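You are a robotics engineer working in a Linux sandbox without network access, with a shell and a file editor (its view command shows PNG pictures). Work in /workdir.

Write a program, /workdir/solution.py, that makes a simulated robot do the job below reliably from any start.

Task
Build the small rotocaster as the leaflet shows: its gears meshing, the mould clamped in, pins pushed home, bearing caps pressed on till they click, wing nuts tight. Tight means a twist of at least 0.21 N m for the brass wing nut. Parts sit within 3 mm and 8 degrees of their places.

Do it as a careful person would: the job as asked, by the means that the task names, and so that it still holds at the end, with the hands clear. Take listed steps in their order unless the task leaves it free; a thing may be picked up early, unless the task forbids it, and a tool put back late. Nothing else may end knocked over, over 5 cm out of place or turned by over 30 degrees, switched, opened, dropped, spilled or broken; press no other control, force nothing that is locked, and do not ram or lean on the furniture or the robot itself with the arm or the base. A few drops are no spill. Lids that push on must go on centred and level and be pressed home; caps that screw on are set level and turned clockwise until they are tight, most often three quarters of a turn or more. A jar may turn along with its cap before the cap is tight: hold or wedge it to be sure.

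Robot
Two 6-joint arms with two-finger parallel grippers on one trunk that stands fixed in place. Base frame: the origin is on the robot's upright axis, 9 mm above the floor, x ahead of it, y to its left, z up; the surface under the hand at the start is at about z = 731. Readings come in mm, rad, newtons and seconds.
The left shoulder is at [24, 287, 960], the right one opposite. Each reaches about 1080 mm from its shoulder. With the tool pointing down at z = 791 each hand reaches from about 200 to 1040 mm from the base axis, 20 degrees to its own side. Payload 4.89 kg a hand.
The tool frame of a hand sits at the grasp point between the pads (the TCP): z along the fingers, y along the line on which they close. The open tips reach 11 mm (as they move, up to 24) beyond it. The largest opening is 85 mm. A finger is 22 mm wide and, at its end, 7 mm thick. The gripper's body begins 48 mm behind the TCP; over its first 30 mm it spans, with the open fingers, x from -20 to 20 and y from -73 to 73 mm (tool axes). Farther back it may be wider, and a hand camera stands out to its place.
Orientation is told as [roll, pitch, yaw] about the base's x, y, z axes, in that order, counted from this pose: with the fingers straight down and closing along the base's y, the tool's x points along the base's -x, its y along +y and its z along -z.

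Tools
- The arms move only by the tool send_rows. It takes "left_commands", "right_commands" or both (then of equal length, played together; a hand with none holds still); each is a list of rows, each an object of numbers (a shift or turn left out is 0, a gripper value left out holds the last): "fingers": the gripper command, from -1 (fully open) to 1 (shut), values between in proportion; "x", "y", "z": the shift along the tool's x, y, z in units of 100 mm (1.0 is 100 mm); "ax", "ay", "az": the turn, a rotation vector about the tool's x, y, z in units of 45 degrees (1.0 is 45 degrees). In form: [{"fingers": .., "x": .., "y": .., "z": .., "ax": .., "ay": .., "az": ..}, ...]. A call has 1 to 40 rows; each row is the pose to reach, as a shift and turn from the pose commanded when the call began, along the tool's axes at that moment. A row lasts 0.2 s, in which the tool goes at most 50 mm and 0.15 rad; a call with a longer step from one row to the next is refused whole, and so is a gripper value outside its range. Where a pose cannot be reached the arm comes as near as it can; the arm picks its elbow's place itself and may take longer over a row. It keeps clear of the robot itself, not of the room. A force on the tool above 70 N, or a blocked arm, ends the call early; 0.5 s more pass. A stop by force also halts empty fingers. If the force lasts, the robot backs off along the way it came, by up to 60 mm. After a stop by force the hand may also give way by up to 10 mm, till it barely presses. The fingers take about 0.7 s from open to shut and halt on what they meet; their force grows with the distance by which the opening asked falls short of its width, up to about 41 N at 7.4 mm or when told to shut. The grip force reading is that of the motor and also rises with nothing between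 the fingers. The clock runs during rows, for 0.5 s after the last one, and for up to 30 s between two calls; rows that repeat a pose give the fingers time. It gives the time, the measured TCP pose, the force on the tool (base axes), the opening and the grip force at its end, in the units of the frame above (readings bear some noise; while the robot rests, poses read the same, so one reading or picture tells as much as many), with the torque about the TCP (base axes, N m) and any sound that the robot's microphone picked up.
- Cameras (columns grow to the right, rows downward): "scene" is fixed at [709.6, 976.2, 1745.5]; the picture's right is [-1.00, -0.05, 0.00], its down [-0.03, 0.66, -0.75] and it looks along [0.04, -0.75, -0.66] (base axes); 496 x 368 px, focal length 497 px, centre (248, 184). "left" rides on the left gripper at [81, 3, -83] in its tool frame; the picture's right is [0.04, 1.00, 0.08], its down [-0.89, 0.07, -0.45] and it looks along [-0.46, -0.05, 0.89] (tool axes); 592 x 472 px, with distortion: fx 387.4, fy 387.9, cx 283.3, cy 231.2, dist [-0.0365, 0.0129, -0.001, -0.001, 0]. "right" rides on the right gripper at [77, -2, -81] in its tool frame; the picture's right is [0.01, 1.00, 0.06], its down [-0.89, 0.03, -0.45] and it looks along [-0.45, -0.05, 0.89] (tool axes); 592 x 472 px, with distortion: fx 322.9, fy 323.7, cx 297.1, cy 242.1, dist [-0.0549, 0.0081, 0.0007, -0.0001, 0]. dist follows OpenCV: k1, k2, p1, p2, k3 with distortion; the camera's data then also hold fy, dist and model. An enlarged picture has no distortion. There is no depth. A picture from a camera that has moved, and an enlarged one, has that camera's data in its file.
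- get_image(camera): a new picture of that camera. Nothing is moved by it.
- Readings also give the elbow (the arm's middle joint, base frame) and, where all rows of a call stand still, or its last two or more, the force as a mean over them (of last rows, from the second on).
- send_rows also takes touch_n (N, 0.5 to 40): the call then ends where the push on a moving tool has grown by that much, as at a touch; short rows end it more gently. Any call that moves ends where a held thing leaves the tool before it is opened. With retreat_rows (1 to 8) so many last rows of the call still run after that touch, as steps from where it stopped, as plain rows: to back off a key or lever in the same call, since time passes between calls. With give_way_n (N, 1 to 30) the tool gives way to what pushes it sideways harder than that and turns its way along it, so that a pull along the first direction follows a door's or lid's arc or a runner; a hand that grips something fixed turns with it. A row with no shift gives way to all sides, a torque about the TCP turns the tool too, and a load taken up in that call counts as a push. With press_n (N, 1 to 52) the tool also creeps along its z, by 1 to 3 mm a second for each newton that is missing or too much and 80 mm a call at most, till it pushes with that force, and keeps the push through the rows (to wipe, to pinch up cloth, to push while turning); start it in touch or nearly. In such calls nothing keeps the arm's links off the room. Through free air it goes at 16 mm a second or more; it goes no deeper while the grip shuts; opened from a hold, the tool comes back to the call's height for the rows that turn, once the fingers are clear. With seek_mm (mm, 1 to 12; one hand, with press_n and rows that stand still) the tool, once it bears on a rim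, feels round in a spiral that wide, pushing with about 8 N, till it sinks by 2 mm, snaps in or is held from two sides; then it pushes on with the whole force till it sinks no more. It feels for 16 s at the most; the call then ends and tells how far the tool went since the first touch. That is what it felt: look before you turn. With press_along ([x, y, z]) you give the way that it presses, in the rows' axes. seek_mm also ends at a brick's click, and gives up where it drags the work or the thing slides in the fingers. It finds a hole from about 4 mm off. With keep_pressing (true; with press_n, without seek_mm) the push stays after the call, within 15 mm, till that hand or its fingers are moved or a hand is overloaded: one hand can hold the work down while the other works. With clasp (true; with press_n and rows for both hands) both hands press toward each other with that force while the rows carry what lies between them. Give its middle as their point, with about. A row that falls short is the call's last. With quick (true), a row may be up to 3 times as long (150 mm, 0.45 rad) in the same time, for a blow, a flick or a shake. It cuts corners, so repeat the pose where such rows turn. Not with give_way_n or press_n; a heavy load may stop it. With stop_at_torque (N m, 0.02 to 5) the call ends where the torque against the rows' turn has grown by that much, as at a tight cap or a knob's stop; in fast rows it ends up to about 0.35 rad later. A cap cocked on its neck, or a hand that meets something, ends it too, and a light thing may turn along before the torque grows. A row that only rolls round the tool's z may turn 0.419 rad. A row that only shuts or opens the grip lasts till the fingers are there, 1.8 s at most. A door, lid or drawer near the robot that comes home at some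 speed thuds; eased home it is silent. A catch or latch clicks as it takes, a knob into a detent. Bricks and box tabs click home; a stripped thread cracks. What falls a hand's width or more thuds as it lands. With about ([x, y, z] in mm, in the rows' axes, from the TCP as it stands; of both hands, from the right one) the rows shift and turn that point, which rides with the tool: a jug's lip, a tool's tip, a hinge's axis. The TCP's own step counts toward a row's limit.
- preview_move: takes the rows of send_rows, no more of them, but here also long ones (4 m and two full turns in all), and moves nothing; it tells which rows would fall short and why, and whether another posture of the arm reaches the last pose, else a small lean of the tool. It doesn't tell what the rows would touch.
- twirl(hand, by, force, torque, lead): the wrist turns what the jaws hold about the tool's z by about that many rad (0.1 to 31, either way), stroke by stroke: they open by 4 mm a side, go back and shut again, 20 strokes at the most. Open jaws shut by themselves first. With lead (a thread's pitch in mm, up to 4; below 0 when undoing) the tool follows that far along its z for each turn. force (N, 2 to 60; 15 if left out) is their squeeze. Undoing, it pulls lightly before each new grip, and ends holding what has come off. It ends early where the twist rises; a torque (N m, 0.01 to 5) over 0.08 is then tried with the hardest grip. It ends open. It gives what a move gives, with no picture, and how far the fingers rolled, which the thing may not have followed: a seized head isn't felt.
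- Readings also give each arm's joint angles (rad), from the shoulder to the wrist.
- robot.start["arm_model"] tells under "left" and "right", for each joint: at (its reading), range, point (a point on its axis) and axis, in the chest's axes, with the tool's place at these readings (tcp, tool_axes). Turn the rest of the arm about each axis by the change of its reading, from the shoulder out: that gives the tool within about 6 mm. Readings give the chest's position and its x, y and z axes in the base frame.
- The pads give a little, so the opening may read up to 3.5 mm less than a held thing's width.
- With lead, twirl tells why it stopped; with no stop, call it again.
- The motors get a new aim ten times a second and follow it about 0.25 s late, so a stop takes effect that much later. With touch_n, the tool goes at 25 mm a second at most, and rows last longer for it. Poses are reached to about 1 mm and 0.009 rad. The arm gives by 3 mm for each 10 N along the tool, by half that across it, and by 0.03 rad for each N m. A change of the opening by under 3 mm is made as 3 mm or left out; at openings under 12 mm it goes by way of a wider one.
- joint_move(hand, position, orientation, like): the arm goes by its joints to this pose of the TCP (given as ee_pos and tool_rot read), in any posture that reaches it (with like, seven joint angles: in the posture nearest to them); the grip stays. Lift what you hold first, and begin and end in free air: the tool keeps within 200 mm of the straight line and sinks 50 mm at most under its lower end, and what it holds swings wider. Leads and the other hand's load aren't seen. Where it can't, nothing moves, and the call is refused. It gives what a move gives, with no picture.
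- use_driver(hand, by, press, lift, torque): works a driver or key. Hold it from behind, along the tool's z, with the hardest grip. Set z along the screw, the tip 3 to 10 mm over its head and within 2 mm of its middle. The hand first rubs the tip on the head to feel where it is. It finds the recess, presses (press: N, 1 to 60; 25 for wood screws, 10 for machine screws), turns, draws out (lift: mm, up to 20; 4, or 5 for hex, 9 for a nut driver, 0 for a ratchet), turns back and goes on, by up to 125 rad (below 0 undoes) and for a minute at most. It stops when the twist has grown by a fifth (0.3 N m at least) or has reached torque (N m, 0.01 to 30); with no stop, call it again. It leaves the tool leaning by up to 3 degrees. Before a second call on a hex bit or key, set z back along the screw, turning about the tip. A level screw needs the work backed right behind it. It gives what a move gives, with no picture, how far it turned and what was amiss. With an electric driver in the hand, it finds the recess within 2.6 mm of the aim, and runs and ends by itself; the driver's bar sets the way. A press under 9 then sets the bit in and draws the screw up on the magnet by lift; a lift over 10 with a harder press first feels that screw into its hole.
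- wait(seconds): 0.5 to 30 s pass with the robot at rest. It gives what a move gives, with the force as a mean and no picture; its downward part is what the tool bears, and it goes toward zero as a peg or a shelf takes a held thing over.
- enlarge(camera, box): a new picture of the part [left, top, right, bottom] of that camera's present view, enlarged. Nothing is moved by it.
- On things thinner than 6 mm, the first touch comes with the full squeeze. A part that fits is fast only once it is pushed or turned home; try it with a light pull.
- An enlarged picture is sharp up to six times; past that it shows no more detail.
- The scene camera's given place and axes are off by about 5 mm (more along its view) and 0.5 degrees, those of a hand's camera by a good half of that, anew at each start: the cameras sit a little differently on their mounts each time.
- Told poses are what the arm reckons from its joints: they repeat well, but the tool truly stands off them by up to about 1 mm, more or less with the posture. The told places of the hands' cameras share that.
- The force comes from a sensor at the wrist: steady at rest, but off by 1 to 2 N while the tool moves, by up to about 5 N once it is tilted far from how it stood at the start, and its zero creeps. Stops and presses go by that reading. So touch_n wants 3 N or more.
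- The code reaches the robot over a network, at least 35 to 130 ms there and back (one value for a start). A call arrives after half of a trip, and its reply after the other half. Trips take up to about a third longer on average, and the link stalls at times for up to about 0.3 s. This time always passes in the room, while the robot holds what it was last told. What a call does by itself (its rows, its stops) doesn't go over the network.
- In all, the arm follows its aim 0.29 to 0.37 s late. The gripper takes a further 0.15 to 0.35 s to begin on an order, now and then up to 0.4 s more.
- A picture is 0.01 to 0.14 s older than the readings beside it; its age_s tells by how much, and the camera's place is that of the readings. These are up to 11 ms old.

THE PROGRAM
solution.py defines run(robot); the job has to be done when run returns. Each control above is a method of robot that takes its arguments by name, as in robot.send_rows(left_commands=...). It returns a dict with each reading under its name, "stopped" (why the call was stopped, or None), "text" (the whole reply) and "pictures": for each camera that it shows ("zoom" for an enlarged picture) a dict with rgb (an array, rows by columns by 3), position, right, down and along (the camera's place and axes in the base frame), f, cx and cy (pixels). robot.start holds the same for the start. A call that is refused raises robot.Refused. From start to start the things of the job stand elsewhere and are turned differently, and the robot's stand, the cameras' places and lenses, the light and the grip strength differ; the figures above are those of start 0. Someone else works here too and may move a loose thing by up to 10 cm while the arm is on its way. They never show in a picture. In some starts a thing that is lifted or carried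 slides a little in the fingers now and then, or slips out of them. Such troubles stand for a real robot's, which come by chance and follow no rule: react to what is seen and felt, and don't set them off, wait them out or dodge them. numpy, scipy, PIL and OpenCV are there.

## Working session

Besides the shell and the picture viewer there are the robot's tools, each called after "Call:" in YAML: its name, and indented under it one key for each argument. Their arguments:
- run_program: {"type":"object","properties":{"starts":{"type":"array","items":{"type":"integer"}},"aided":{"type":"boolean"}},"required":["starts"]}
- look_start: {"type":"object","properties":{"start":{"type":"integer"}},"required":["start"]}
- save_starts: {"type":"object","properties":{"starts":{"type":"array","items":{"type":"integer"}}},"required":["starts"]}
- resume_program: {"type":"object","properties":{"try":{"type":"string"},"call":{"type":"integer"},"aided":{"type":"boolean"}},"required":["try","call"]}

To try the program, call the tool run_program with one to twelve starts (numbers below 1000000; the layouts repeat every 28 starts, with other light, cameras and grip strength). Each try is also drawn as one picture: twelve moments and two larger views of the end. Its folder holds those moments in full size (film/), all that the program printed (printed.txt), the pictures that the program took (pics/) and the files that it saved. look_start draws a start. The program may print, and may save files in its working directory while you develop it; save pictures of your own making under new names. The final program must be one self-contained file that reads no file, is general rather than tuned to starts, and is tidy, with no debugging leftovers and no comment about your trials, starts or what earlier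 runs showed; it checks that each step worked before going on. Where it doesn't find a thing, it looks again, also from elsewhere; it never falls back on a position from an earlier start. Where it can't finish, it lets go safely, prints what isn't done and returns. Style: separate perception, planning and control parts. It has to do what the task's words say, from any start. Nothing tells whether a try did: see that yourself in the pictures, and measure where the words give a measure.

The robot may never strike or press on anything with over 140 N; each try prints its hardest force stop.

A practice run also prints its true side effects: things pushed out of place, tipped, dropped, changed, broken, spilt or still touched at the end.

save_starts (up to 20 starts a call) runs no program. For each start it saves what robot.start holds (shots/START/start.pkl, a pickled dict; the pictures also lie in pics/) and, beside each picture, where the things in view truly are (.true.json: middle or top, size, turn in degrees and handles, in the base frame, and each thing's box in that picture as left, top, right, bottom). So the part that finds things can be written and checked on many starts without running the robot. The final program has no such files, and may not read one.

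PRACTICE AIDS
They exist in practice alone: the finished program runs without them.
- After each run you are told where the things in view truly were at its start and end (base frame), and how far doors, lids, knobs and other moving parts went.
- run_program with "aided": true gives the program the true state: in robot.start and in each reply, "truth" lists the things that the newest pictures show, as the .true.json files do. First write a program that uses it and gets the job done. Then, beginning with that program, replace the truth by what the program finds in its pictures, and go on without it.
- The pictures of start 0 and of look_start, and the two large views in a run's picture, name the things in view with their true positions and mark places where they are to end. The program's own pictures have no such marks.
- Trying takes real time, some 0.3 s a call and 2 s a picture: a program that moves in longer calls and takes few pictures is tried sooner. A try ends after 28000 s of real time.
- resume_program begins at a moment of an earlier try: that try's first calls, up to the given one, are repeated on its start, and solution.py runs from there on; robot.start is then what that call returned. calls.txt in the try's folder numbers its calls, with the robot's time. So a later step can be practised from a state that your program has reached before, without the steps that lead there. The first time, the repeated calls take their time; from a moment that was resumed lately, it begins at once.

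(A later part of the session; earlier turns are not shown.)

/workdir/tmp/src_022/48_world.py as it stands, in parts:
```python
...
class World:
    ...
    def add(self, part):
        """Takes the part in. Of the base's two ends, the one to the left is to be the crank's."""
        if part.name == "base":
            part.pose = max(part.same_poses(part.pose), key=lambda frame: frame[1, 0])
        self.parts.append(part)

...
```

Call:
run_program:
  starts: [221,222,223,224,225,226,227,228,229,230,231,232]

```text
start 221: the program ran to its end; ended at 2010 s after 1135 calls; force stops 0; side effects: none; picture: runs/059_start221/film.png
truly, at the start (base frame, mm): caster base middle [850.0, -196.0, 757.0], turned -114.0 degrees; caster upright middle [674.0, -367.0, 790.0], turned -4.0 degrees; locking pin middle [577.0, -253.0, 740.0], turned -133.0 degrees; loading rest middle [728.0, -514.0, 782.0], turned -15.0 degrees; caster upright middle [864.0, -454.0, 790.0], turned 24.0 degrees; locking pin middle [607.0, -143.0, 740.0], turned -84.0 degrees; loading rest middle [926.0, -545.0, 782.0], turned 11.0 degrees; outer frame middle [834.0, 94.0, 747.0], turned -10.0 degrees; inner frame middle [616.0, -519.0, 765.0], turned 3.0 degrees; trial mould middle [622.0, -762.0, 753.0], turned -13.0 degrees; clamp bar middle [636.0, -296.0, 737.0], turned 6.0 degrees; caster crank middle [946.0, 194.0, 742.0], turned 57.0 degrees; long bearing cap middle [790.0, 243.0, 739.0], turned 27.0 degrees; long bearing cap middle [656.0, -46.0, 739.0], turned 150.0 degrees; short bearing cap middle [703.0, 243.0, 739.0], turned -100.0 degrees; short bearing cap middle [700.0, -115.0, 739.0], turned -179.0 degrees
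truly, at the end (base frame, mm): caster base middle [762.0, -177.0, 757.0], turned -80.0 degrees; caster upright middle [739.0, -43.0, 809.0], turned 99.0 degrees; locking pin middle [737.0, -28.0, 768.0], turned -179.0 degrees; loading rest middle [754.0, -130.0, 791.0], turned 100.0 degrees; caster upright middle [784.0, -311.0, 809.0], turned -80.0 degrees; locking pin middle [787.0, -324.0, 768.0], turned 17.0 degrees; loading rest middle [770.0, -223.0, 791.0], turned 100.0 degrees; outer frame middle [749.0, -169.0, 858.0], turned 99.0 degrees; inner frame middle [748.0, -179.0, 875.0], turned 99.0 degrees; trial mould middle [760.0, -174.0, 869.0], turned 99.0 degrees; clamp bar middle [761.0, -178.0, 896.0], turned -81.0 degrees; caster crank middle [760.0, -1.0, 850.0], turned -170.0 degrees; long bearing cap middle [784.0, -311.0, 867.0], turned -80.0 degrees; long bearing cap middle [739.0, -43.0, 867.0], turned 100.0 degrees; short bearing cap middle [695.0, -188.0, 872.0], turned -80.0 degrees; short bearing cap middle [828.0, -165.0, 872.0], turned -80.0 degrees
Once more: the wing nut isn't home.
Once more: the wing nut isn't home.
Once more: the crank wasn't seen in its seat.
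The rotocaster is built.

start 222: the program ran to its end; ended at 1869 s after 1051 calls; force stops 0; side effects: none; picture: runs/059_start222/film.png
truly, at the start (base frame, mm): caster base middle [871.0, -93.0, 765.0], turned -88.0 degrees; caster upright middle [754.0, -564.0, 803.0], turned 125.0 degrees; locking pin middle [630.0, 71.0, 747.0], turned -85.0 degrees; loading rest middle [801.0, -391.0, 794.0], turned 12.0 degrees; caster upright middle [1050.0, -511.0, 803.0], turned -118.0 degrees; locking pin middle [710.0, -10.0, 747.0], turned -36.0 degrees; loading rest middle [883.0, -512.0, 794.0], turned 3.0 degrees; outer frame middle [803.0, 229.0, 755.0], turned -5.0 degrees; inner frame middle [688.0, -379.0, 775.0], turned 7.0 degrees; trial mould middle [656.0, -587.0, 761.0], turned -155.0 degrees; clamp bar middle [671.0, -206.0, 743.0], turned -37.0 degrees; caster crank middle [764.0, 369.0, 749.0], turned 0.0 degrees; long bearing cap middle [914.0, -363.0, 746.0], turned -124.0 degrees; long bearing cap middle [626.0, -60.0, 746.0], turned 12.0 degrees; short bearing cap middle [709.0, -75.0, 746.0], turned 137.0 degrees; short bearing cap middle [694.0, 102.0, 746.0], turned 92.0 degrees
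truly, at the end (base frame, mm): caster base middle [724.0, -177.0, 765.0], turned -90.0 degrees; caster upright middle [725.0, -25.0, 824.0], turned -91.0 degrees; locking pin middle [723.0, -345.0, 779.0], turned -173.0 degrees; loading rest middle [724.0, -124.0, 804.0], turned 90.0 degrees; caster upright middle [723.0, -330.0, 824.0], turned -90.0 degrees; locking pin middle [726.0, -9.0, 779.0], turned -174.0 degrees; loading rest middle [723.0, -230.0, 804.0], turned 90.0 degrees; outer frame middle [712.0, -165.0, 879.0], turned 89.0 degrees; inner frame middle [710.0, -176.0, 899.0], turned 89.0 degrees; trial mould middle [723.0, -172.0, 891.0], turned 89.0 degrees; clamp bar middle [723.0, -177.0, 922.0], turned -91.0 degrees; caster crank middle [758.0, 18.0, 870.0], turned 180.0 degrees; long bearing cap middle [723.0, -330.0, 889.0], turned -90.0 degrees; long bearing cap middle [725.0, -25.0, 889.0], turned 89.0 degrees; short bearing cap middle [649.0, -175.0, 895.0], turned 90.0 degrees; short bearing cap middle [800.0, -177.0, 895.0], turned 89.0 degrees
Once more: the wing nut isn't home.
Once more: the fingers missed the wing nut.
Once more: the wing nut isn't home.
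The rotocaster is built.

start 223: the program ran to its end; ended at 1748 s after 950 calls; force stops 0; side effects: none; picture: runs/059_start223/film.png
truly, at the start (base frame, mm): caster base middle [873.0, 93.0, 759.0], turned -80.0 degrees; caster upright middle [987.0, -147.0, 794.0], turned 70.0 degrees; locking pin middle [632.0, 325.0, 741.0], turned 159.0 degrees; loading rest middle [815.0, -285.0, 786.0], turned 6.0 degrees; caster upright middle [1045.0, -229.0, 794.0], turned -31.0 degrees; locking pin middle [675.0, 137.0, 741.0], turned -85.0 degrees; loading rest middle [895.0, -298.0, 786.0], turned -8.0 degrees; outer frame middle [844.0, 390.0, 749.0], turned 12.0 degrees; inner frame middle [695.0, -202.0, 767.0], turned 16.0 degrees; trial mould middle [729.0, -387.0, 755.0], turned 62.0 degrees; clamp bar middle [642.0, -16.0, 738.0], turned -151.0 degrees; caster crank middle [816.0, 541.0, 743.0], turned 35.0 degrees; long bearing cap middle [895.0, -177.0, 740.0], turned 91.0 degrees; long bearing cap middle [721.0, 235.0, 740.0], turned 3.0 degrees; short bearing cap middle [622.0, 235.0, 740.0], turned -82.0 degrees; short bearing cap middle [751.0, -91.0, 740.0], turned -72.0 degrees
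truly, at the end (base frame, mm): caster base middle [752.0, 97.0, 759.0], turned -97.0 degrees; caster upright middle [771.0, 240.0, 814.0], turned 83.0 degrees; locking pin middle [772.0, 254.0, 771.0], turned 166.0 degrees; locking pin middle [732.0, -59.0, 771.0], turned 0.0 degrees; loading rest middle [759.0, 146.0, 794.0], turned -97.0 degrees; outer frame middle [742.0, 109.0, 865.0], turned 82.0 degrees; inner frame middle [739.0, 99.0, 883.0], turned 82.0 degrees; trial mould middle [752.0, 101.0, 877.0], turned 82.0 degrees; clamp bar middle [752.0, 97.0, 905.0], turned -98.0 degrees; caster crank middle [805.0, 274.0, 857.0], turned 173.0 degrees; long bearing cap middle [771.0, 240.0, 874.0], turned 82.0 degrees; short bearing cap middle [823.0, 88.0, 880.0], turned -97.0 degrees; short bearing cap middle [682.0, 107.0, 880.0], turned 83.0 degrees; brass wing nut middle [797.0, 91.0, 919.0], turned -147.0 degrees; brass wing nut middle [705.0, 104.0, 919.0], turned -137.0 degrees
Once more: the pin isn't where it was.
Once more: the wing nut isn't home.
Once more: the wing nut isn't home.
The rotocaster is built.

start 224: the program ran to its end; ended at 1886 s after 1097 calls; force stops 0; side effects: none; picture: runs/059_start224/film.png
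truly, at the start (base frame, mm): caster base middle [904.0, -141.0, 758.0], turned -102.0 degrees; caster upright middle [856.0, -664.0, 793.0], turned -59.0 degrees; locking pin middle [710.0, 40.0, 740.0], turned -112.0 degrees; loading rest middle [806.0, -427.0, 784.0], turned 5.0 degrees; caster upright middle [935.0, -368.0, 793.0], turned 138.0 degrees; locking pin middle [637.0, -156.0, 740.0], turned -70.0 degrees; loading rest middle [1027.0, -512.0, 784.0], turned -4.0 degrees; outer frame middle [867.0, 176.0, 748.0], turned 1.0 degrees; inner frame middle [700.0, -432.0, 766.0], turned -9.0 degrees; trial mould middle [648.0, -578.0, 754.0], turned 105.0 degrees; clamp bar middle [619.0, -332.0, 737.0], turned 163.0 degrees; caster crank middle [985.0, 341.0, 742.0], turned -7.0 degrees; long bearing cap middle [706.0, 318.0, 739.0], turned -10.0 degrees; long bearing cap middle [734.0, -79.0, 739.0], turned -6.0 degrees; short bearing cap middle [758.0, -15.0, 739.0], turned 102.0 degrees; short bearing cap middle [726.0, -198.0, 739.0], turned -154.0 degrees
truly, at the end (base frame, mm): caster base middle [790.0, -105.0, 758.0], turned -88.0 degrees; caster upright middle [785.0, 36.0, 812.0], turned 92.0 degrees; locking pin middle [785.0, 51.0, 770.0], turned 9.0 degrees; loading rest middle [791.0, -154.0, 793.0], turned 92.0 degrees; caster upright middle [794.0, -246.0, 812.0], turned -88.0 degrees; locking pin middle [795.0, -261.0, 770.0], turned 175.0 degrees; loading rest middle [788.0, -56.0, 793.0], turned 91.0 degrees; outer frame middle [778.0, -95.0, 863.0], turned 92.0 degrees; inner frame middle [776.0, -104.0, 881.0], turned 91.0 degrees; trial mould middle [789.0, -100.0, 874.0], turned 91.0 degrees; clamp bar middle [789.0, -104.0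, 902.0], turned 91.0 degrees; caster crank middle [814.0, 76.0, 855.0], turned -178.0 degrees; long bearing cap middle [785.0, 36.0, 872.0], turned -88.0 degrees; long bearing cap middle [794.0, -246.0, 872.0], turned 91.0 degrees; short bearing cap middle [720.0, -106.0, 877.0], turned 91.0 degrees; short bearing cap middle [860.0, -103.0, 877.0], turned -88.0 degrees
Once more: the short cap isn't where it was.
Once more: the wing nut isn't home.
Once more: the wing nut isn't home.
The rotocaster is built.

start 225: the program ran to its end; ended at 1689 s after 988 calls; force stops 0; side effects: none; picture: runs/059_start225/film.png
truly, at the start (base frame, mm): caster base middle [860.0, 6.0, 762.0], turned -109.0 degrees; caster upright middle [991.0, -94.0, 796.0], turned -34.0 degrees; locking pin middle [681.0, 153.0, 745.0], turned 68.0 degrees; loading rest middle [799.0, -383.0, 788.0], turned -3.0 degrees; caster upright middle [982.0, -260.0, 796.0], turned -74.0 degrees; locking pin middle [807.0, -254.0, 745.0], turned 20.0 degrees; loading rest middle [922.0, -383.0, 788.0], turned 18.0 degrees; outer frame middle [800.0, 302.0, 753.0], turned 4.0 degrees; inner frame middle [682.0, -244.0, 770.0], turned -19.0 degrees; trial mould middle [735.0, -511.0, 758.0], turned 18.0 degrees; clamp bar middle [689.0, -65.0, 742.0], turned 178.0 degrees; caster crank middle [833.0, 445.0, 747.0], turned 38.0 degrees; long bearing cap middle [723.0, 79.0, 744.0], turned -18.0 degrees; long bearing cap middle [641.0, 165.0, 744.0], turned 145.0 degrees; short bearing cap middle [997.0, 435.0, 744.0], turned 166.0 degrees; short bearing cap middle [641.0, -47.0, 744.0], turned 101.0 degrees
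truly, at the end (base frame, mm): caster base middle [780.0, 25.0, 762.0], turned -76.0 degrees; caster upright middle [814.0, -108.0, 815.0], turned -75.0 degrees; locking pin middle [742.0, 171.0, 774.0], turned 22.0 degrees; loading rest middle [791.0, -21.0, 796.0], turned 104.0 degrees; caster upright middle [746.0, 156.0, 815.0], turned -76.0 degrees; locking pin middle [818.0, -121.0, 774.0], turned -172.0 degrees; loading rest middle [768.0, 71.0, 796.0], turned 104.0 degrees; outer frame middle [767.0, 31.0, 863.0], turned 104.0 degrees; inner frame middle [767.0, 22.0, 881.0], turned 104.0 degrees; trial mould middle [779.0, 28.0, 875.0], turned 104.0 degrees; clamp bar middle [779.0, 24.0, 902.0], turned 104.0 degrees; caster crank middle [764.0, 200.0, 856.0], turned -166.0 degrees; long bearing cap middle [814.0, -108.0, 872.0], turned -75.0 degrees; long bearing cap middle [746.0, 156.0, 872.0], turned 105.0 degrees; short bearing cap middle [714.0, 8.0, 878.0], turned 104.0 degrees; short bearing cap middle [845.0, 41.0, 878.0], turned 105.0 degrees
Once more: the wing nut isn't home.
Once more: the wing nut isn't home.
The rotocaster is built.

start 226: the program ran to its end; ended at 1997 s after 1052 calls; force stops 0; side effects: none; picture: runs/059_start226/film.png
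truly, at the start (base frame, mm): caster base middle [883.0, 76.0, 762.0], turned -80.0 degrees; caster upright middle [682.0, -454.0, 797.0], turned -111.0 degrees; locking pin middle [741.0, 130.0, 744.0], turned -73.0 degrees; loading rest middle [877.0, -316.0, 789.0], turned 14.0 degrees; caster upright middle [882.0, -155.0, 797.0], turned 162.0 degrees; locking pin middle [679.0, 197.0, 744.0], turned -90.0 degrees; loading rest middle [1029.0, -312.0, 789.0], turned 2.0 degrees; outer frame middle [859.0, 353.0, 752.0], turned 7.0 degrees; inner frame middle [722.0, -300.0, 770.0], turned 13.0 degrees; trial mould middle [760.0, -461.0, 758.0], turned -66.0 degrees; clamp bar middle [674.0, -99.0, 741.0], turned -5.0 degrees; caster crank middle [725.0, 483.0, 746.0], turned 69.0 degrees; long bearing cap middle [647.0, 291.0, 743.0], turned -20.0 degrees; long bearing cap middle [738.0, -43.0, 743.0], turned -120.0 degrees; short bearing cap middle [763.0, 33.0, 743.0], turned 103.0 degrees; short bearing cap middle [831.0, 512.0, 743.0], turned 162.0 degrees
truly, at the end (base frame, mm): caster base middle [728.0, 50.0, 762.0], turned -84.0 degrees; caster upright middle [713.0, 191.0, 816.0], turned -84.0 degrees; locking pin middle [711.0, 206.0, 774.0], turned 179.0 degrees; loading rest middle [733.0, 1.0, 797.0], turned 96.0 degrees; caster upright middle [744.0, -91.0, 817.0], turned -84.0 degrees; locking pin middle [746.0, -105.0, 774.0], turned 178.0 degrees; loading rest middle [723.0, 99.0, 797.0], turned -84.0 degrees; outer frame middle [716.0, 58.0, 867.0], turned 96.0 degrees; inner frame middle [715.0, 47.0, 885.0], turned 96.0 degrees; trial mould middle [728.0, 52.0, 879.0], turned 96.0 degrees; clamp bar middle [728.0, 48.0, 907.0],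 turned -84.0 degrees; caster crank middle [737.0, 232.0, 859.0], turned -173.0 degrees; long bearing cap middle [713.0, 191.0, 876.0], turned -84.0 degrees; long bearing cap middle [744.0, -92.0, 876.0], turned -84.0 degrees; short bearing cap middle [658.0, 41.0, 882.0], turned 96.0 degrees; short bearing cap middle [798.0, 57.0, 882.0], turned 96.0 degrees
Once more: the rest has slipped out of the fingers.
Once more: the wing nut isn't home.
Once more: the wing nut isn't home.
The rotocaster is built.

start 227: the program ran to its end; ended at 2272 s after 1402 calls; force stops 0; side effects: none; picture: runs/059_start227/film.png
truly, at the start (base frame, mm): caster base middle [893.0, -45.0, 775.0], turned -97.0 degrees; caster upright middle [843.0, -525.0, 810.0], turned -171.0 degrees; locking pin middle [673.0, 85.0, 758.0], turned -105.0 degrees; loading rest middle [893.0, -437.0, 802.0], turned 0.0 degrees; caster upright middle [1062.0, -408.0, 810.0], turned 126.0 degrees; locking pin middle [683.0, 2.0, 758.0], turned -104.0 degrees; loading rest middle [945.0, -319.0, 802.0], turned -3.0 degrees; outer frame middle [871.0, 263.0, 766.0], turned -5.0 degrees; inner frame middle [782.0, -334.0, 784.0], turned -11.0 degrees; trial mould middle [734.0, -480.0, 772.0], turned -179.0 degrees; clamp bar middle [691.0, -168.0, 755.0], turned -1.0 degrees; caster crank middle [935.0, 398.0, 760.0], turned 66.0 degrees; long bearing cap middle [739.0, -15.0, 757.0], turned 88.0 degrees; long bearing cap middle [723.0, -72.0, 757.0], turned -70.0 degrees; short bearing cap middle [951.0, 487.0, 757.0], turned -138.0 degrees; short bearing cap middle [758.0, 58.0, 757.0], turned -150.0 degrees
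truly, at the end (base frame, mm): caster base middle [764.0, -103.0, 775.0], turned -95.0 degrees; caster upright middle [777.0, 37.0, 829.0], turned -95.0 degrees; locking pin middle [752.0, -255.0, 787.0], turned -12.0 degrees; loading rest middle [768.0, -54.0, 810.0], turned 85.0 degrees; caster upright middle [752.0, -241.0, 829.0], turned 85.0 degrees; locking pin middle [777.0, 52.0, 787.0], turned -176.0 degrees; loading rest middle [760.0, -151.0, 810.0], turned 85.0 degrees; outer frame middle [754.0, -92.0, 879.0], turned 85.0 degrees; inner frame middle [751.0, -102.0, 897.0], turned 85.0 degrees; trial mould middle [763.0, -99.0, 891.0], turned 84.0 degrees; clamp bar middle [763.0, -103.0, 918.0], turned 84.0 degrees; caster crank middle [808.0, 71.0, 871.0], turned 175.0 degrees; long bearing cap middle [752.0, -241.0, 888.0], turned -95.0 degrees; long bearing cap middle [777.0, 37.0, 888.0], turned -95.0 degrees; short bearing cap middle [695.0, -97.0, 894.0], turned -95.0 degrees; short bearing cap middle [833.0, -109.0, 894.0], turned -95.0 degrees
Once more: the wing nut isn't where it was.
Once more: the wing nut isn't home.
The rotocaster is built.

start 228: the program ran to its end; ended at 2037 s after 1211 calls; force stops 0; side effects: none; picture: runs/059_start228/film.png
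truly, at the start (base frame, mm): caster base middle [881.0, -182.0, 765.0], turned -106.0 degrees; caster upright middle [676.0, -394.0, 800.0], turned 70.0 degrees; locking pin middle [643.0, 13.0, 747.0], turned -101.0 degrees; loading rest middle [775.0, -518.0, 791.0], turned 12.0 degrees; caster upright middle [639.0, -475.0, 800.0], turned 170.0 degrees; locking pin middle [696.0, -14.0, 747.0], turned 70.0 degrees; loading rest middle [901.0, -541.0, 791.0], turned 4.0 degrees; outer frame middle [831.0, 154.0, 755.0], turned -4.0 degrees; inner frame middle [645.0, -652.0, 773.0], turned 175.0 degrees; trial mould middle [1085.0, -447.0, 761.0], turned 32.0 degrees; clamp bar middle [635.0, -305.0, 744.0], turned -21.0 degrees; caster crank middle [781.0, 307.0, 749.0], turned 45.0 degrees; long bearing cap middle [699.0, -93.0, 746.0], turned 100.0 degrees; long bearing cap middle [688.0, -179.0, 746.0], turned 10.0 degrees; short bearing cap middle [654.0, 301.0, 746.0], turned 126.0 degrees; short bearing cap middle [923.0, -435.0, 746.0], turned 1.0 degrees
truly, at the end (base frame, mm): caster base middle [742.0, -126.0, 765.0], turned -80.0 degrees; caster upright middle [717.0, 13.0, 819.0], turned -80.0 degrees; locking pin middle [714.0, 27.0, 777.0], turned 19.0 degrees; loading rest middle [734.0, -78.0, 800.0], turned 100.0 degrees; caster upright middle [766.0, -266.0, 819.0], turned 100.0 degrees; locking pin middle [769.0, -280.0, 777.0], turned 18.0 degrees; loading rest middle [751.0, -174.0, 800.0], turned 100.0 degrees; outer frame middle [728.0, -120.0, 870.0], turned 100.0 degrees; inner frame middle [728.0, -131.0, 888.0], turned 100.0 degrees; trial mould middle [740.0, -125.0, 881.0], turned 100.0 degrees; clamp bar middle [740.0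, -129.0, 910.0], turned -81.0 degrees; caster crank middle [739.0, 55.0, 862.0], turned -170.0 degrees; long bearing cap middle [767.0, -266.0, 879.0], turned 100.0 degrees; long bearing cap middle [717.0, 14.0, 879.0], turned 100.0 degrees; short bearing cap middle [672.0, -140.0, 885.0], turned 100.0 degrees; short bearing cap middle [811.0, -115.0, 885.0], turned 100.0 degrees
Once more: the wing nut isn't home.
Once more: the wing nut isn't home.
The rotocaster is built.

start 229: the program ran to its end; ended at 2107 s after 1198 calls; force stops 0; side effects: none; picture: runs/059_start229/film.png
truly, at the start (base frame, mm): caster base middle [873.0, -34.0, 774.0], turned -92.0 degrees; caster upright middle [926.0, -463.0, 808.0], turned 12.0 degrees; locking pin middle [641.0, 154.0, 757.0], turned -86.0 degrees; loading rest middle [848.0, -373.0, 800.0], turned -9.0 degrees; caster upright middle [951.0, -257.0, 808.0], turned -165.0 degrees; locking pin middle [644.0, -5.0, 757.0], turned -82.0 degrees; loading rest middle [898.0, -307.0, 800.0], turned 14.0 degrees; outer frame middle [844.0, 240.0, 765.0], turned 7.0 degrees; inner frame middle [700.0, -340.0, 782.0], turned 164.0 degrees; trial mould middle [758.0, -543.0, 770.0], turned -67.0 degrees; clamp bar middle [741.0, 23.0, 754.0], turned -12.0 degrees; caster crank middle [832.0, 408.0, 759.0], turned 71.0 degrees; long bearing cap middle [659.0, -111.0, 756.0], turned 167.0 degrees; long bearing cap middle [690.0, 376.0, 756.0], turned 122.0 degrees; short bearing cap middle [834.0, -252.0, 756.0], turned -116.0 degrees; short bearing cap middle [999.0, 1.0, 756.0], turned -100.0 degrees
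truly, at the end (base frame, mm): caster base middle [793.0, -55.0, 774.0], turned -86.0 degrees; caster upright middle [785.0, 82.0, 827.0], turned 93.0 degrees; locking pin middle [784.0, 97.0, 786.0], turned 10.0 degrees; loading rest middle [790.0, -7.0, 809.0], turned -86.0 degrees; caster upright middle [802.0, -193.0, 827.0], turned -86.0 degrees; locking pin middle [803.0, -206.0, 786.0], turned 12.0 degrees; loading rest middle [796.0, -102.0, 809.0], turned 93.0 degrees; outer frame middle [782.0, -48.0, 876.0], turned 93.0 degrees; inner frame middle [780.0, -59.0, 894.0], turned 93.0 degrees; trial mould middle [792.0, -55.0, 888.0], turned 93.0 degrees; clamp bar middle [793.0, -59.0, 915.0], turned -87.0 degrees; caster crank middle [811.0, 119.0, 868.0], turned -176.0 degrees; long bearing cap middle [802.0, -194.0, 885.0], turned -87.0 degrees; long bearing cap middle [785.0, 82.0, 885.0], turned 93.0 degrees; short bearing cap middle [725.0, -61.0, 891.0], turned -87.0 degrees; short bearing cap middle [861.0, -53.0, 891.0], turned -86.0 degrees
Once more: the wing nut isn't home.
Once more: the wing nut isn't home.
Once more: the crank wasn't seen in its seat.
Once more: the crank wasn't seen in its seat.
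Once more: the crank isn't home.
The rotocaster is built.

start 230: the program ran to its end; ended at 2396 s after 1546 calls; force stops 0; side effects: none; picture: runs/059_start230/film.png
truly, at the start (base frame, mm): caster base middle [871.0, 27.0, 764.0], turned -92.0 degrees; caster upright middle [1003.0, -195.0, 801.0], turned -97.0 degrees; locking pin middle [714.0, 478.0, 745.0], turned 83.0 degrees; loading rest middle [860.0, -310.0, 792.0], turned 4.0 degrees; caster upright middle [890.0, -200.0, 801.0], turned 12.0 degrees; locking pin middle [695.0, 161.0, 745.0], turned 95.0 degrees; loading rest middle [1021.0, -357.0, 792.0], turned 18.0 degrees; outer frame middle [742.0, 319.0, 753.0], turned 2.0 degrees; inner frame middle [705.0, -276.0, 773.0], turned -75.0 degrees; trial mould middle [750.0, -425.0, 759.0], turned 122.0 degrees; clamp bar middle [640.0, -118.0, 742.0], turned 51.0 degrees; caster crank middle [914.0, 486.0, 747.0], turned 61.0 degrees; long bearing cap middle [621.0, 40.0, 744.0], turned 38.0 degrees; long bearing cap middle [629.0, 167.0, 744.0], turned -7.0 degrees; short bearing cap middle [694.0, -39.0, 744.0], turned 21.0 degrees; short bearing cap middle [611.0, 451.0, 744.0], turned -81.0 degrees
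truly, at the end (base frame, mm): caster base middle [728.0, -48.0, 764.0], turned -84.0 degrees; caster upright middle [744.0, -197.0, 822.0], turned -84.0 degrees; locking pin middle [709.0, 117.0, 777.0], turned 178.0 degrees; loading rest middle [733.0, -100.0, 801.0], turned 96.0 degrees; caster upright middle [712.0, 101.0, 822.0], turned 96.0 degrees; locking pin middle [747.0, -212.0, 777.0], turned 179.0 degrees; loading rest middle [722.0, 3.0, 801.0], turned 96.0 degrees; outer frame middle [714.0, -38.0, 875.0], turned 96.0 degrees; inner frame middle [713.0, -48.0, 894.0], turned 96.0 degrees; trial mould middle [727.0, -43.0, 887.0], turned 96.0 degrees; clamp bar middle [728.0, -48.0, 917.0], turned -84.0 degrees; caster crank middle [737.0, 146.0, 867.0], turned -174.0 degrees; long bearing cap middle [744.0, -197.0, 885.0], turned 96.0 degrees; long bearing cap middle [712.0, 101.0, 885.0], turned -83.0 degrees; short bearing cap middle [801.0, -39.0, 891.0], turned -84.0 degrees; short bearing cap middle [653.0, -55.0, 891.0], turned -84.0 degrees
Once more: the clamp bar isn't where it was.
Once more: the wing nut has slipped out of the fingers.
Once more: the wing nut isn't home.
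Once more: the wing nut isn't home.
The rotocaster is built.

start 231: the program ran to its end; ended at 1992 s after 1207 calls; force stops 0; side effects: none; picture: runs/059_start231/film.png
truly, at the start (base frame, mm): caster base middle [896.0, -66.0, 764.0], turned 94.0 degrees; caster upright middle [626.0, -239.0, 800.0], turned -114.0 degrees; locking pin middle [748.0, 63.0, 746.0], turned -101.0 degrees; loading rest middle [973.0, -387.0, 791.0], turned 21.0 degrees; caster upright middle [961.0, -270.0, 800.0], turned 124.0 degrees; locking pin middle [757.0, -196.0, 746.0], turned -100.0 degrees; loading rest middle [851.0, -372.0, 791.0], turned 13.0 degrees; outer frame middle [840.0, 240.0, 754.0], turned 10.0 degrees; inner frame middle [703.0, -357.0, 772.0], turned 11.0 degrees; trial mould middle [647.0, -578.0, 760.0], turned 102.0 degrees; clamp bar middle [665.0, -145.0, 743.0], turned -44.0 degrees; caster crank middle [839.0, 377.0, 748.0], turned 67.0 degrees; long bearing cap middle [658.0, 275.0, 745.0], turned -4.0 degrees; long bearing cap middle [648.0, 18.0, 745.0], turned -10.0 degrees; short bearing cap middle [709.0, -30.0, 745.0], turned -101.0 degrees; short bearing cap middle [711.0, -227.0, 745.0], turned 73.0 degrees
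truly, at the end (base frame, mm): caster base middle [748.0, -51.0, 764.0], turned 79.0 degrees; caster upright middle [777.0, 91.0, 820.0], turned -101.0 degrees; locking pin middle [780.0, 105.0, 776.0], turned 160.0 degrees; loading rest middle [739.0, -100.0, 800.0], turned 79.0 degrees; caster upright middle [720.0, -193.0, 820.0], turned 79.0 degrees; locking pin middle [717.0, -207.0, 776.0], turned -3.0 degrees; loading rest middle [759.0, -2.0, 800.0], turned 79.0 degrees; outer frame middle [739.0, -38.0, 871.0], turned 78.0 degrees; inner frame middle [735.0, -48.0, 890.0], turned 78.0 degrees; trial mould middle [748.0, -47.0, 883.0], turned 78.0 degrees; clamp bar middle [748.0, -51.0, 912.0], turned 77.0 degrees; caster crank middle [815.0, 124.0, 863.0], turned 168.0 degrees; long bearing cap middle [777.0, 91.0, 881.0], turned -102.0 degrees; long bearing cap middle [720.0, -193.0, 881.0], turned -101.0 degrees; short bearing cap middle [678.0, -36.0, 886.0], turned -102.0 degrees; short bearing cap middle [819.0, -65.0, 886.0], turned -102.0 degrees
The rotocaster is built.

start 232: the program ran to its end; ended at 1926 s after 1142 calls; force stops 0; side effects: none; picture: runs/059_start232/film.png
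truly, at the start (base frame, mm): caster base middle [882.0, -81.0, 774.0], turned -93.0 degrees; caster upright middle [885.0, -306.0, 810.0], turned 30.0 degrees; locking pin middle [659.0, 85.0, 756.0], turned -64.0 degrees; loading rest middle [799.0, -391.0, 801.0], turned -13.0 degrees; caster upright middle [1081.0, -391.0, 810.0], turned -145.0 degrees; locking pin middle [734.0, -8.0, 756.0], turned -8.0 degrees; loading rest middle [866.0, -432.0, 801.0], turned -15.0 degrees; outer frame middle [825.0, 227.0, 764.0], turned -4.0 degrees; inner frame middle [680.0, -350.0, 782.0], turned 116.0 degrees; trial mould middle [652.0, -542.0, 770.0], turned 142.0 degrees; clamp bar middle [651.0, -191.0, 753.0], turned 0.0 degrees; caster crank middle [992.0, 395.0, 758.0], turned 15.0 degrees; long bearing cap middle [705.0, 61.0, 755.0], turned 10.0 degrees; long bearing cap middle [647.0, -28.0, 755.0], turned 158.0 degrees; short bearing cap middle [699.0, -138.0, 755.0], turned -8.0 degrees; brass wing nut middle [807.0, 464.0, 754.0], turned -106.0 degrees
truly, at the end (base frame, mm): caster base middle [722.0, -76.0, 774.0], turned -94.0 degrees; caster upright middle [732.0, 69.0, 829.0], turned 86.0 degrees; locking pin middle [711.0, -236.0, 786.0], turned -176.0 degrees; loading rest middle [718.0, -126.0, 810.0], turned -94.0 degrees; caster upright middle [712.0, -220.0, 829.0], turned -94.0 degrees; locking pin middle [733.0, 84.0, 786.0], turned -176.0 degrees; loading rest middle [726.0, -26.0, 810.0], turned -94.0 degrees; outer frame middle [711.0, -65.0, 881.0], turned 86.0 degrees; inner frame middle [708.0, -75.0, 900.0], turned 85.0 degrees; trial mould middle [721.0, -72.0, 893.0], turned 85.0 degrees; clamp bar middle [720.0, -77.0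, 922.0], turned -95.0 degrees; caster crank middle [765.0, 106.0, 873.0], turned 176.0 degrees; long bearing cap middle [732.0, 69.0, 891.0], turned -94.0 degrees; long bearing cap middle [712.0, -220.0, 891.0], turned 86.0 degrees; short bearing cap middle [650.0, -71.0, 896.0], turned -94.0 degrees; short bearing cap middle [794.0, -81.0, 896.0], turned -95.0 degrees
Once more: the clamp bar's seat can't be watched.
Once more: there is no clear way for the right arm.
Once more: there is no clear way for the right arm.
Once more: there is no clear way for the right arm.
Once more: there is no clear way for the right arm.
Once more: there is no clear way for the right arm.
Once more: there is no clear way for the right arm.
Once more: the wing nut isn't home.
The rotocaster is built.
```

```bash
cd /workdir; cat > /tmp/chk.py <<'E'
import numpy as np
# base, its turn, long caps or pins (for the scale), outer, inner, mould, bar, crank
D={221:((762,-177,757),100,(784,-311),(739,-43),(749,-169,858),(748,-179,875),(760,-174,869),(761,-178,896),(760,-1,850),(737,-28),(787,-324)),
222:((724,-177,765),89.6,(723,-330),(725,-25),(712,-165,879),(710,-176,899),(723,-172,891),(723,-177,922),(758,18,870),(726,-9),(723,-345)),
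223:((752,97,759),82.7,(733,-46),(771,240),(742,109,865),(739,99,883),(752,101,877),(752,97,905),(805,274,857),(772,254),(732,-59)),
224:((790,-105,758),92,(794,-246),(785,36),(778,-95,863),(776,-104,881),(789,-100,874),(789,-104,902),(814,76,855),(785,51),(795,-261)),
225:((780,25,762),104.4,(814,-108),(746,156),(767,31,863),(767,22,881),(779,28,875),(779,24,902),(764,200,856),(742,171),(818,-121)),
226:((728,50,762),96.2,(744,-91),(713,191),(716,58,867),(715,47,885),(728,52,879),(728,48,907),(737,232,859),(711,206),(746,-105)),
227:((764,-103,775),85,(752,-241),(777,37),(754,-92,879),(751,-102,897),(763,-99,891),(763,-103,918),(808,71,871),(777,52),(752,-255)),
228:((742,-126,765),100,(766,-266),(717,13),(728,-120,870),(728,-131,888),(740,-125,881),(740,-129,910),(739,55,862),(714,27),(769,-280)),
229:((793,-55,774),93.6,(802,-193),(785,82),(782,-48,876),(780,-59,894),(792,-55,888),(793,-59,915),(811,119,868),(784,97),(803,-206)),
230:((728,-48,764),96.1,(744,-197),(712,101),(714,-38,875),(713,-48,894),(727,-43,887),(728,-48,917),(737,146,867),(709,117),(747,-212)),
231:((748,-51,764),78.7,(720,-193),(777,91),(739,-38,871),(735,-48,890),(748,-47,883),(748,-51,912),(815,124,863),(780,105),(717,-207)),
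232:((722,-76,774),86,(712,-220),(732,69),(711,-65,881),(708,-75,900),(721,-72,893),(720,-77,922),(765,106,873),(733,84),(711,-236))}
print('start scale | along the axle, mm off: outer inner bar crank(on axle) | pins out | bar over mould/scale')
for k,(b,a,u1,u2,o,i,m,c,cr,p1,p2) in D.items():
    s=np.hypot(*np.subtract(u1,u2))/290;ax=np.array([np.cos(np.radians(a)),np.sin(np.radians(a))]);mid=(np.add(u1,u2)+b[:2])/3
    f=lambda p:(np.array(p[:2])-mid)@ax
    print(k,round(s,3),'|',*[f'{v:5.1f}' for v in(f(o)-10*s,f(i),f(c),f(cr)-f(o)-174.5*s)],'|',f'{f(p1)-160*s:5.1f}{-f(p2)-160*s:5.1f}','|',round((c[2]-m[2])/s,1))
E
python3 /tmp/chk.py; ls runs/059_start229/film | tr '\n' ' '
```

```text
start scale | along the axle, mm off: outer inner bar crank(on axle) | pins out | bar over mould/scale
221 0.937 |   0.7   0.4  -0.9   0.0 |   1.1 -0.8 | 28.8
222 1.052 |   1.7   1.2   0.3  -0.2 |   0.1 -0.6 | 29.5
223 0.995 |   0.7   0.3   0.0  -1.9 |  -0.9 -1.9 | 28.1
224 0.973 |   0.7   1.5   1.0  -0.1 |   0.4  0.4 | 28.8
225 0.94 |   0.3   1.0  -0.1   0.4 |   1.1 -0.2 | 28.7
226 0.978 |  -0.5  -1.5  -2.0   0.0 |   0.4 -0.5 | 28.6
227 0.962 |  -0.2  -0.8  -0.8  -0.9 |   0.9 -0.8 | 28.1
228 0.977 |  -1.2  -2.2  -2.3  -0.0 |  -0.5 -0.2 | 29.7
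229 0.95 |  -1.5  -2.8  -3.6  -0.9 |   0.6 -1.0 | 28.4
230 1.033 |   1.1   1.6   0.0   0.2 |   0.7 -0.3 | 29.0
231 0.999 |   0.9   0.3  -0.1  -0.5 |  -0.6 -0.7 | 29.0
232 0.999 |  -0.1  -0.3  -1.5   0.0 |   0.2  0.9 | 29.0
00_0s.png 01_85s.png 02_130s.png 03_218s.png 04_355s.png 05_506s.png 06_776s.png 07_1012s.png 08_1246s.png 09_1534s.png 10_1791s.png 11_2107s.png 
```

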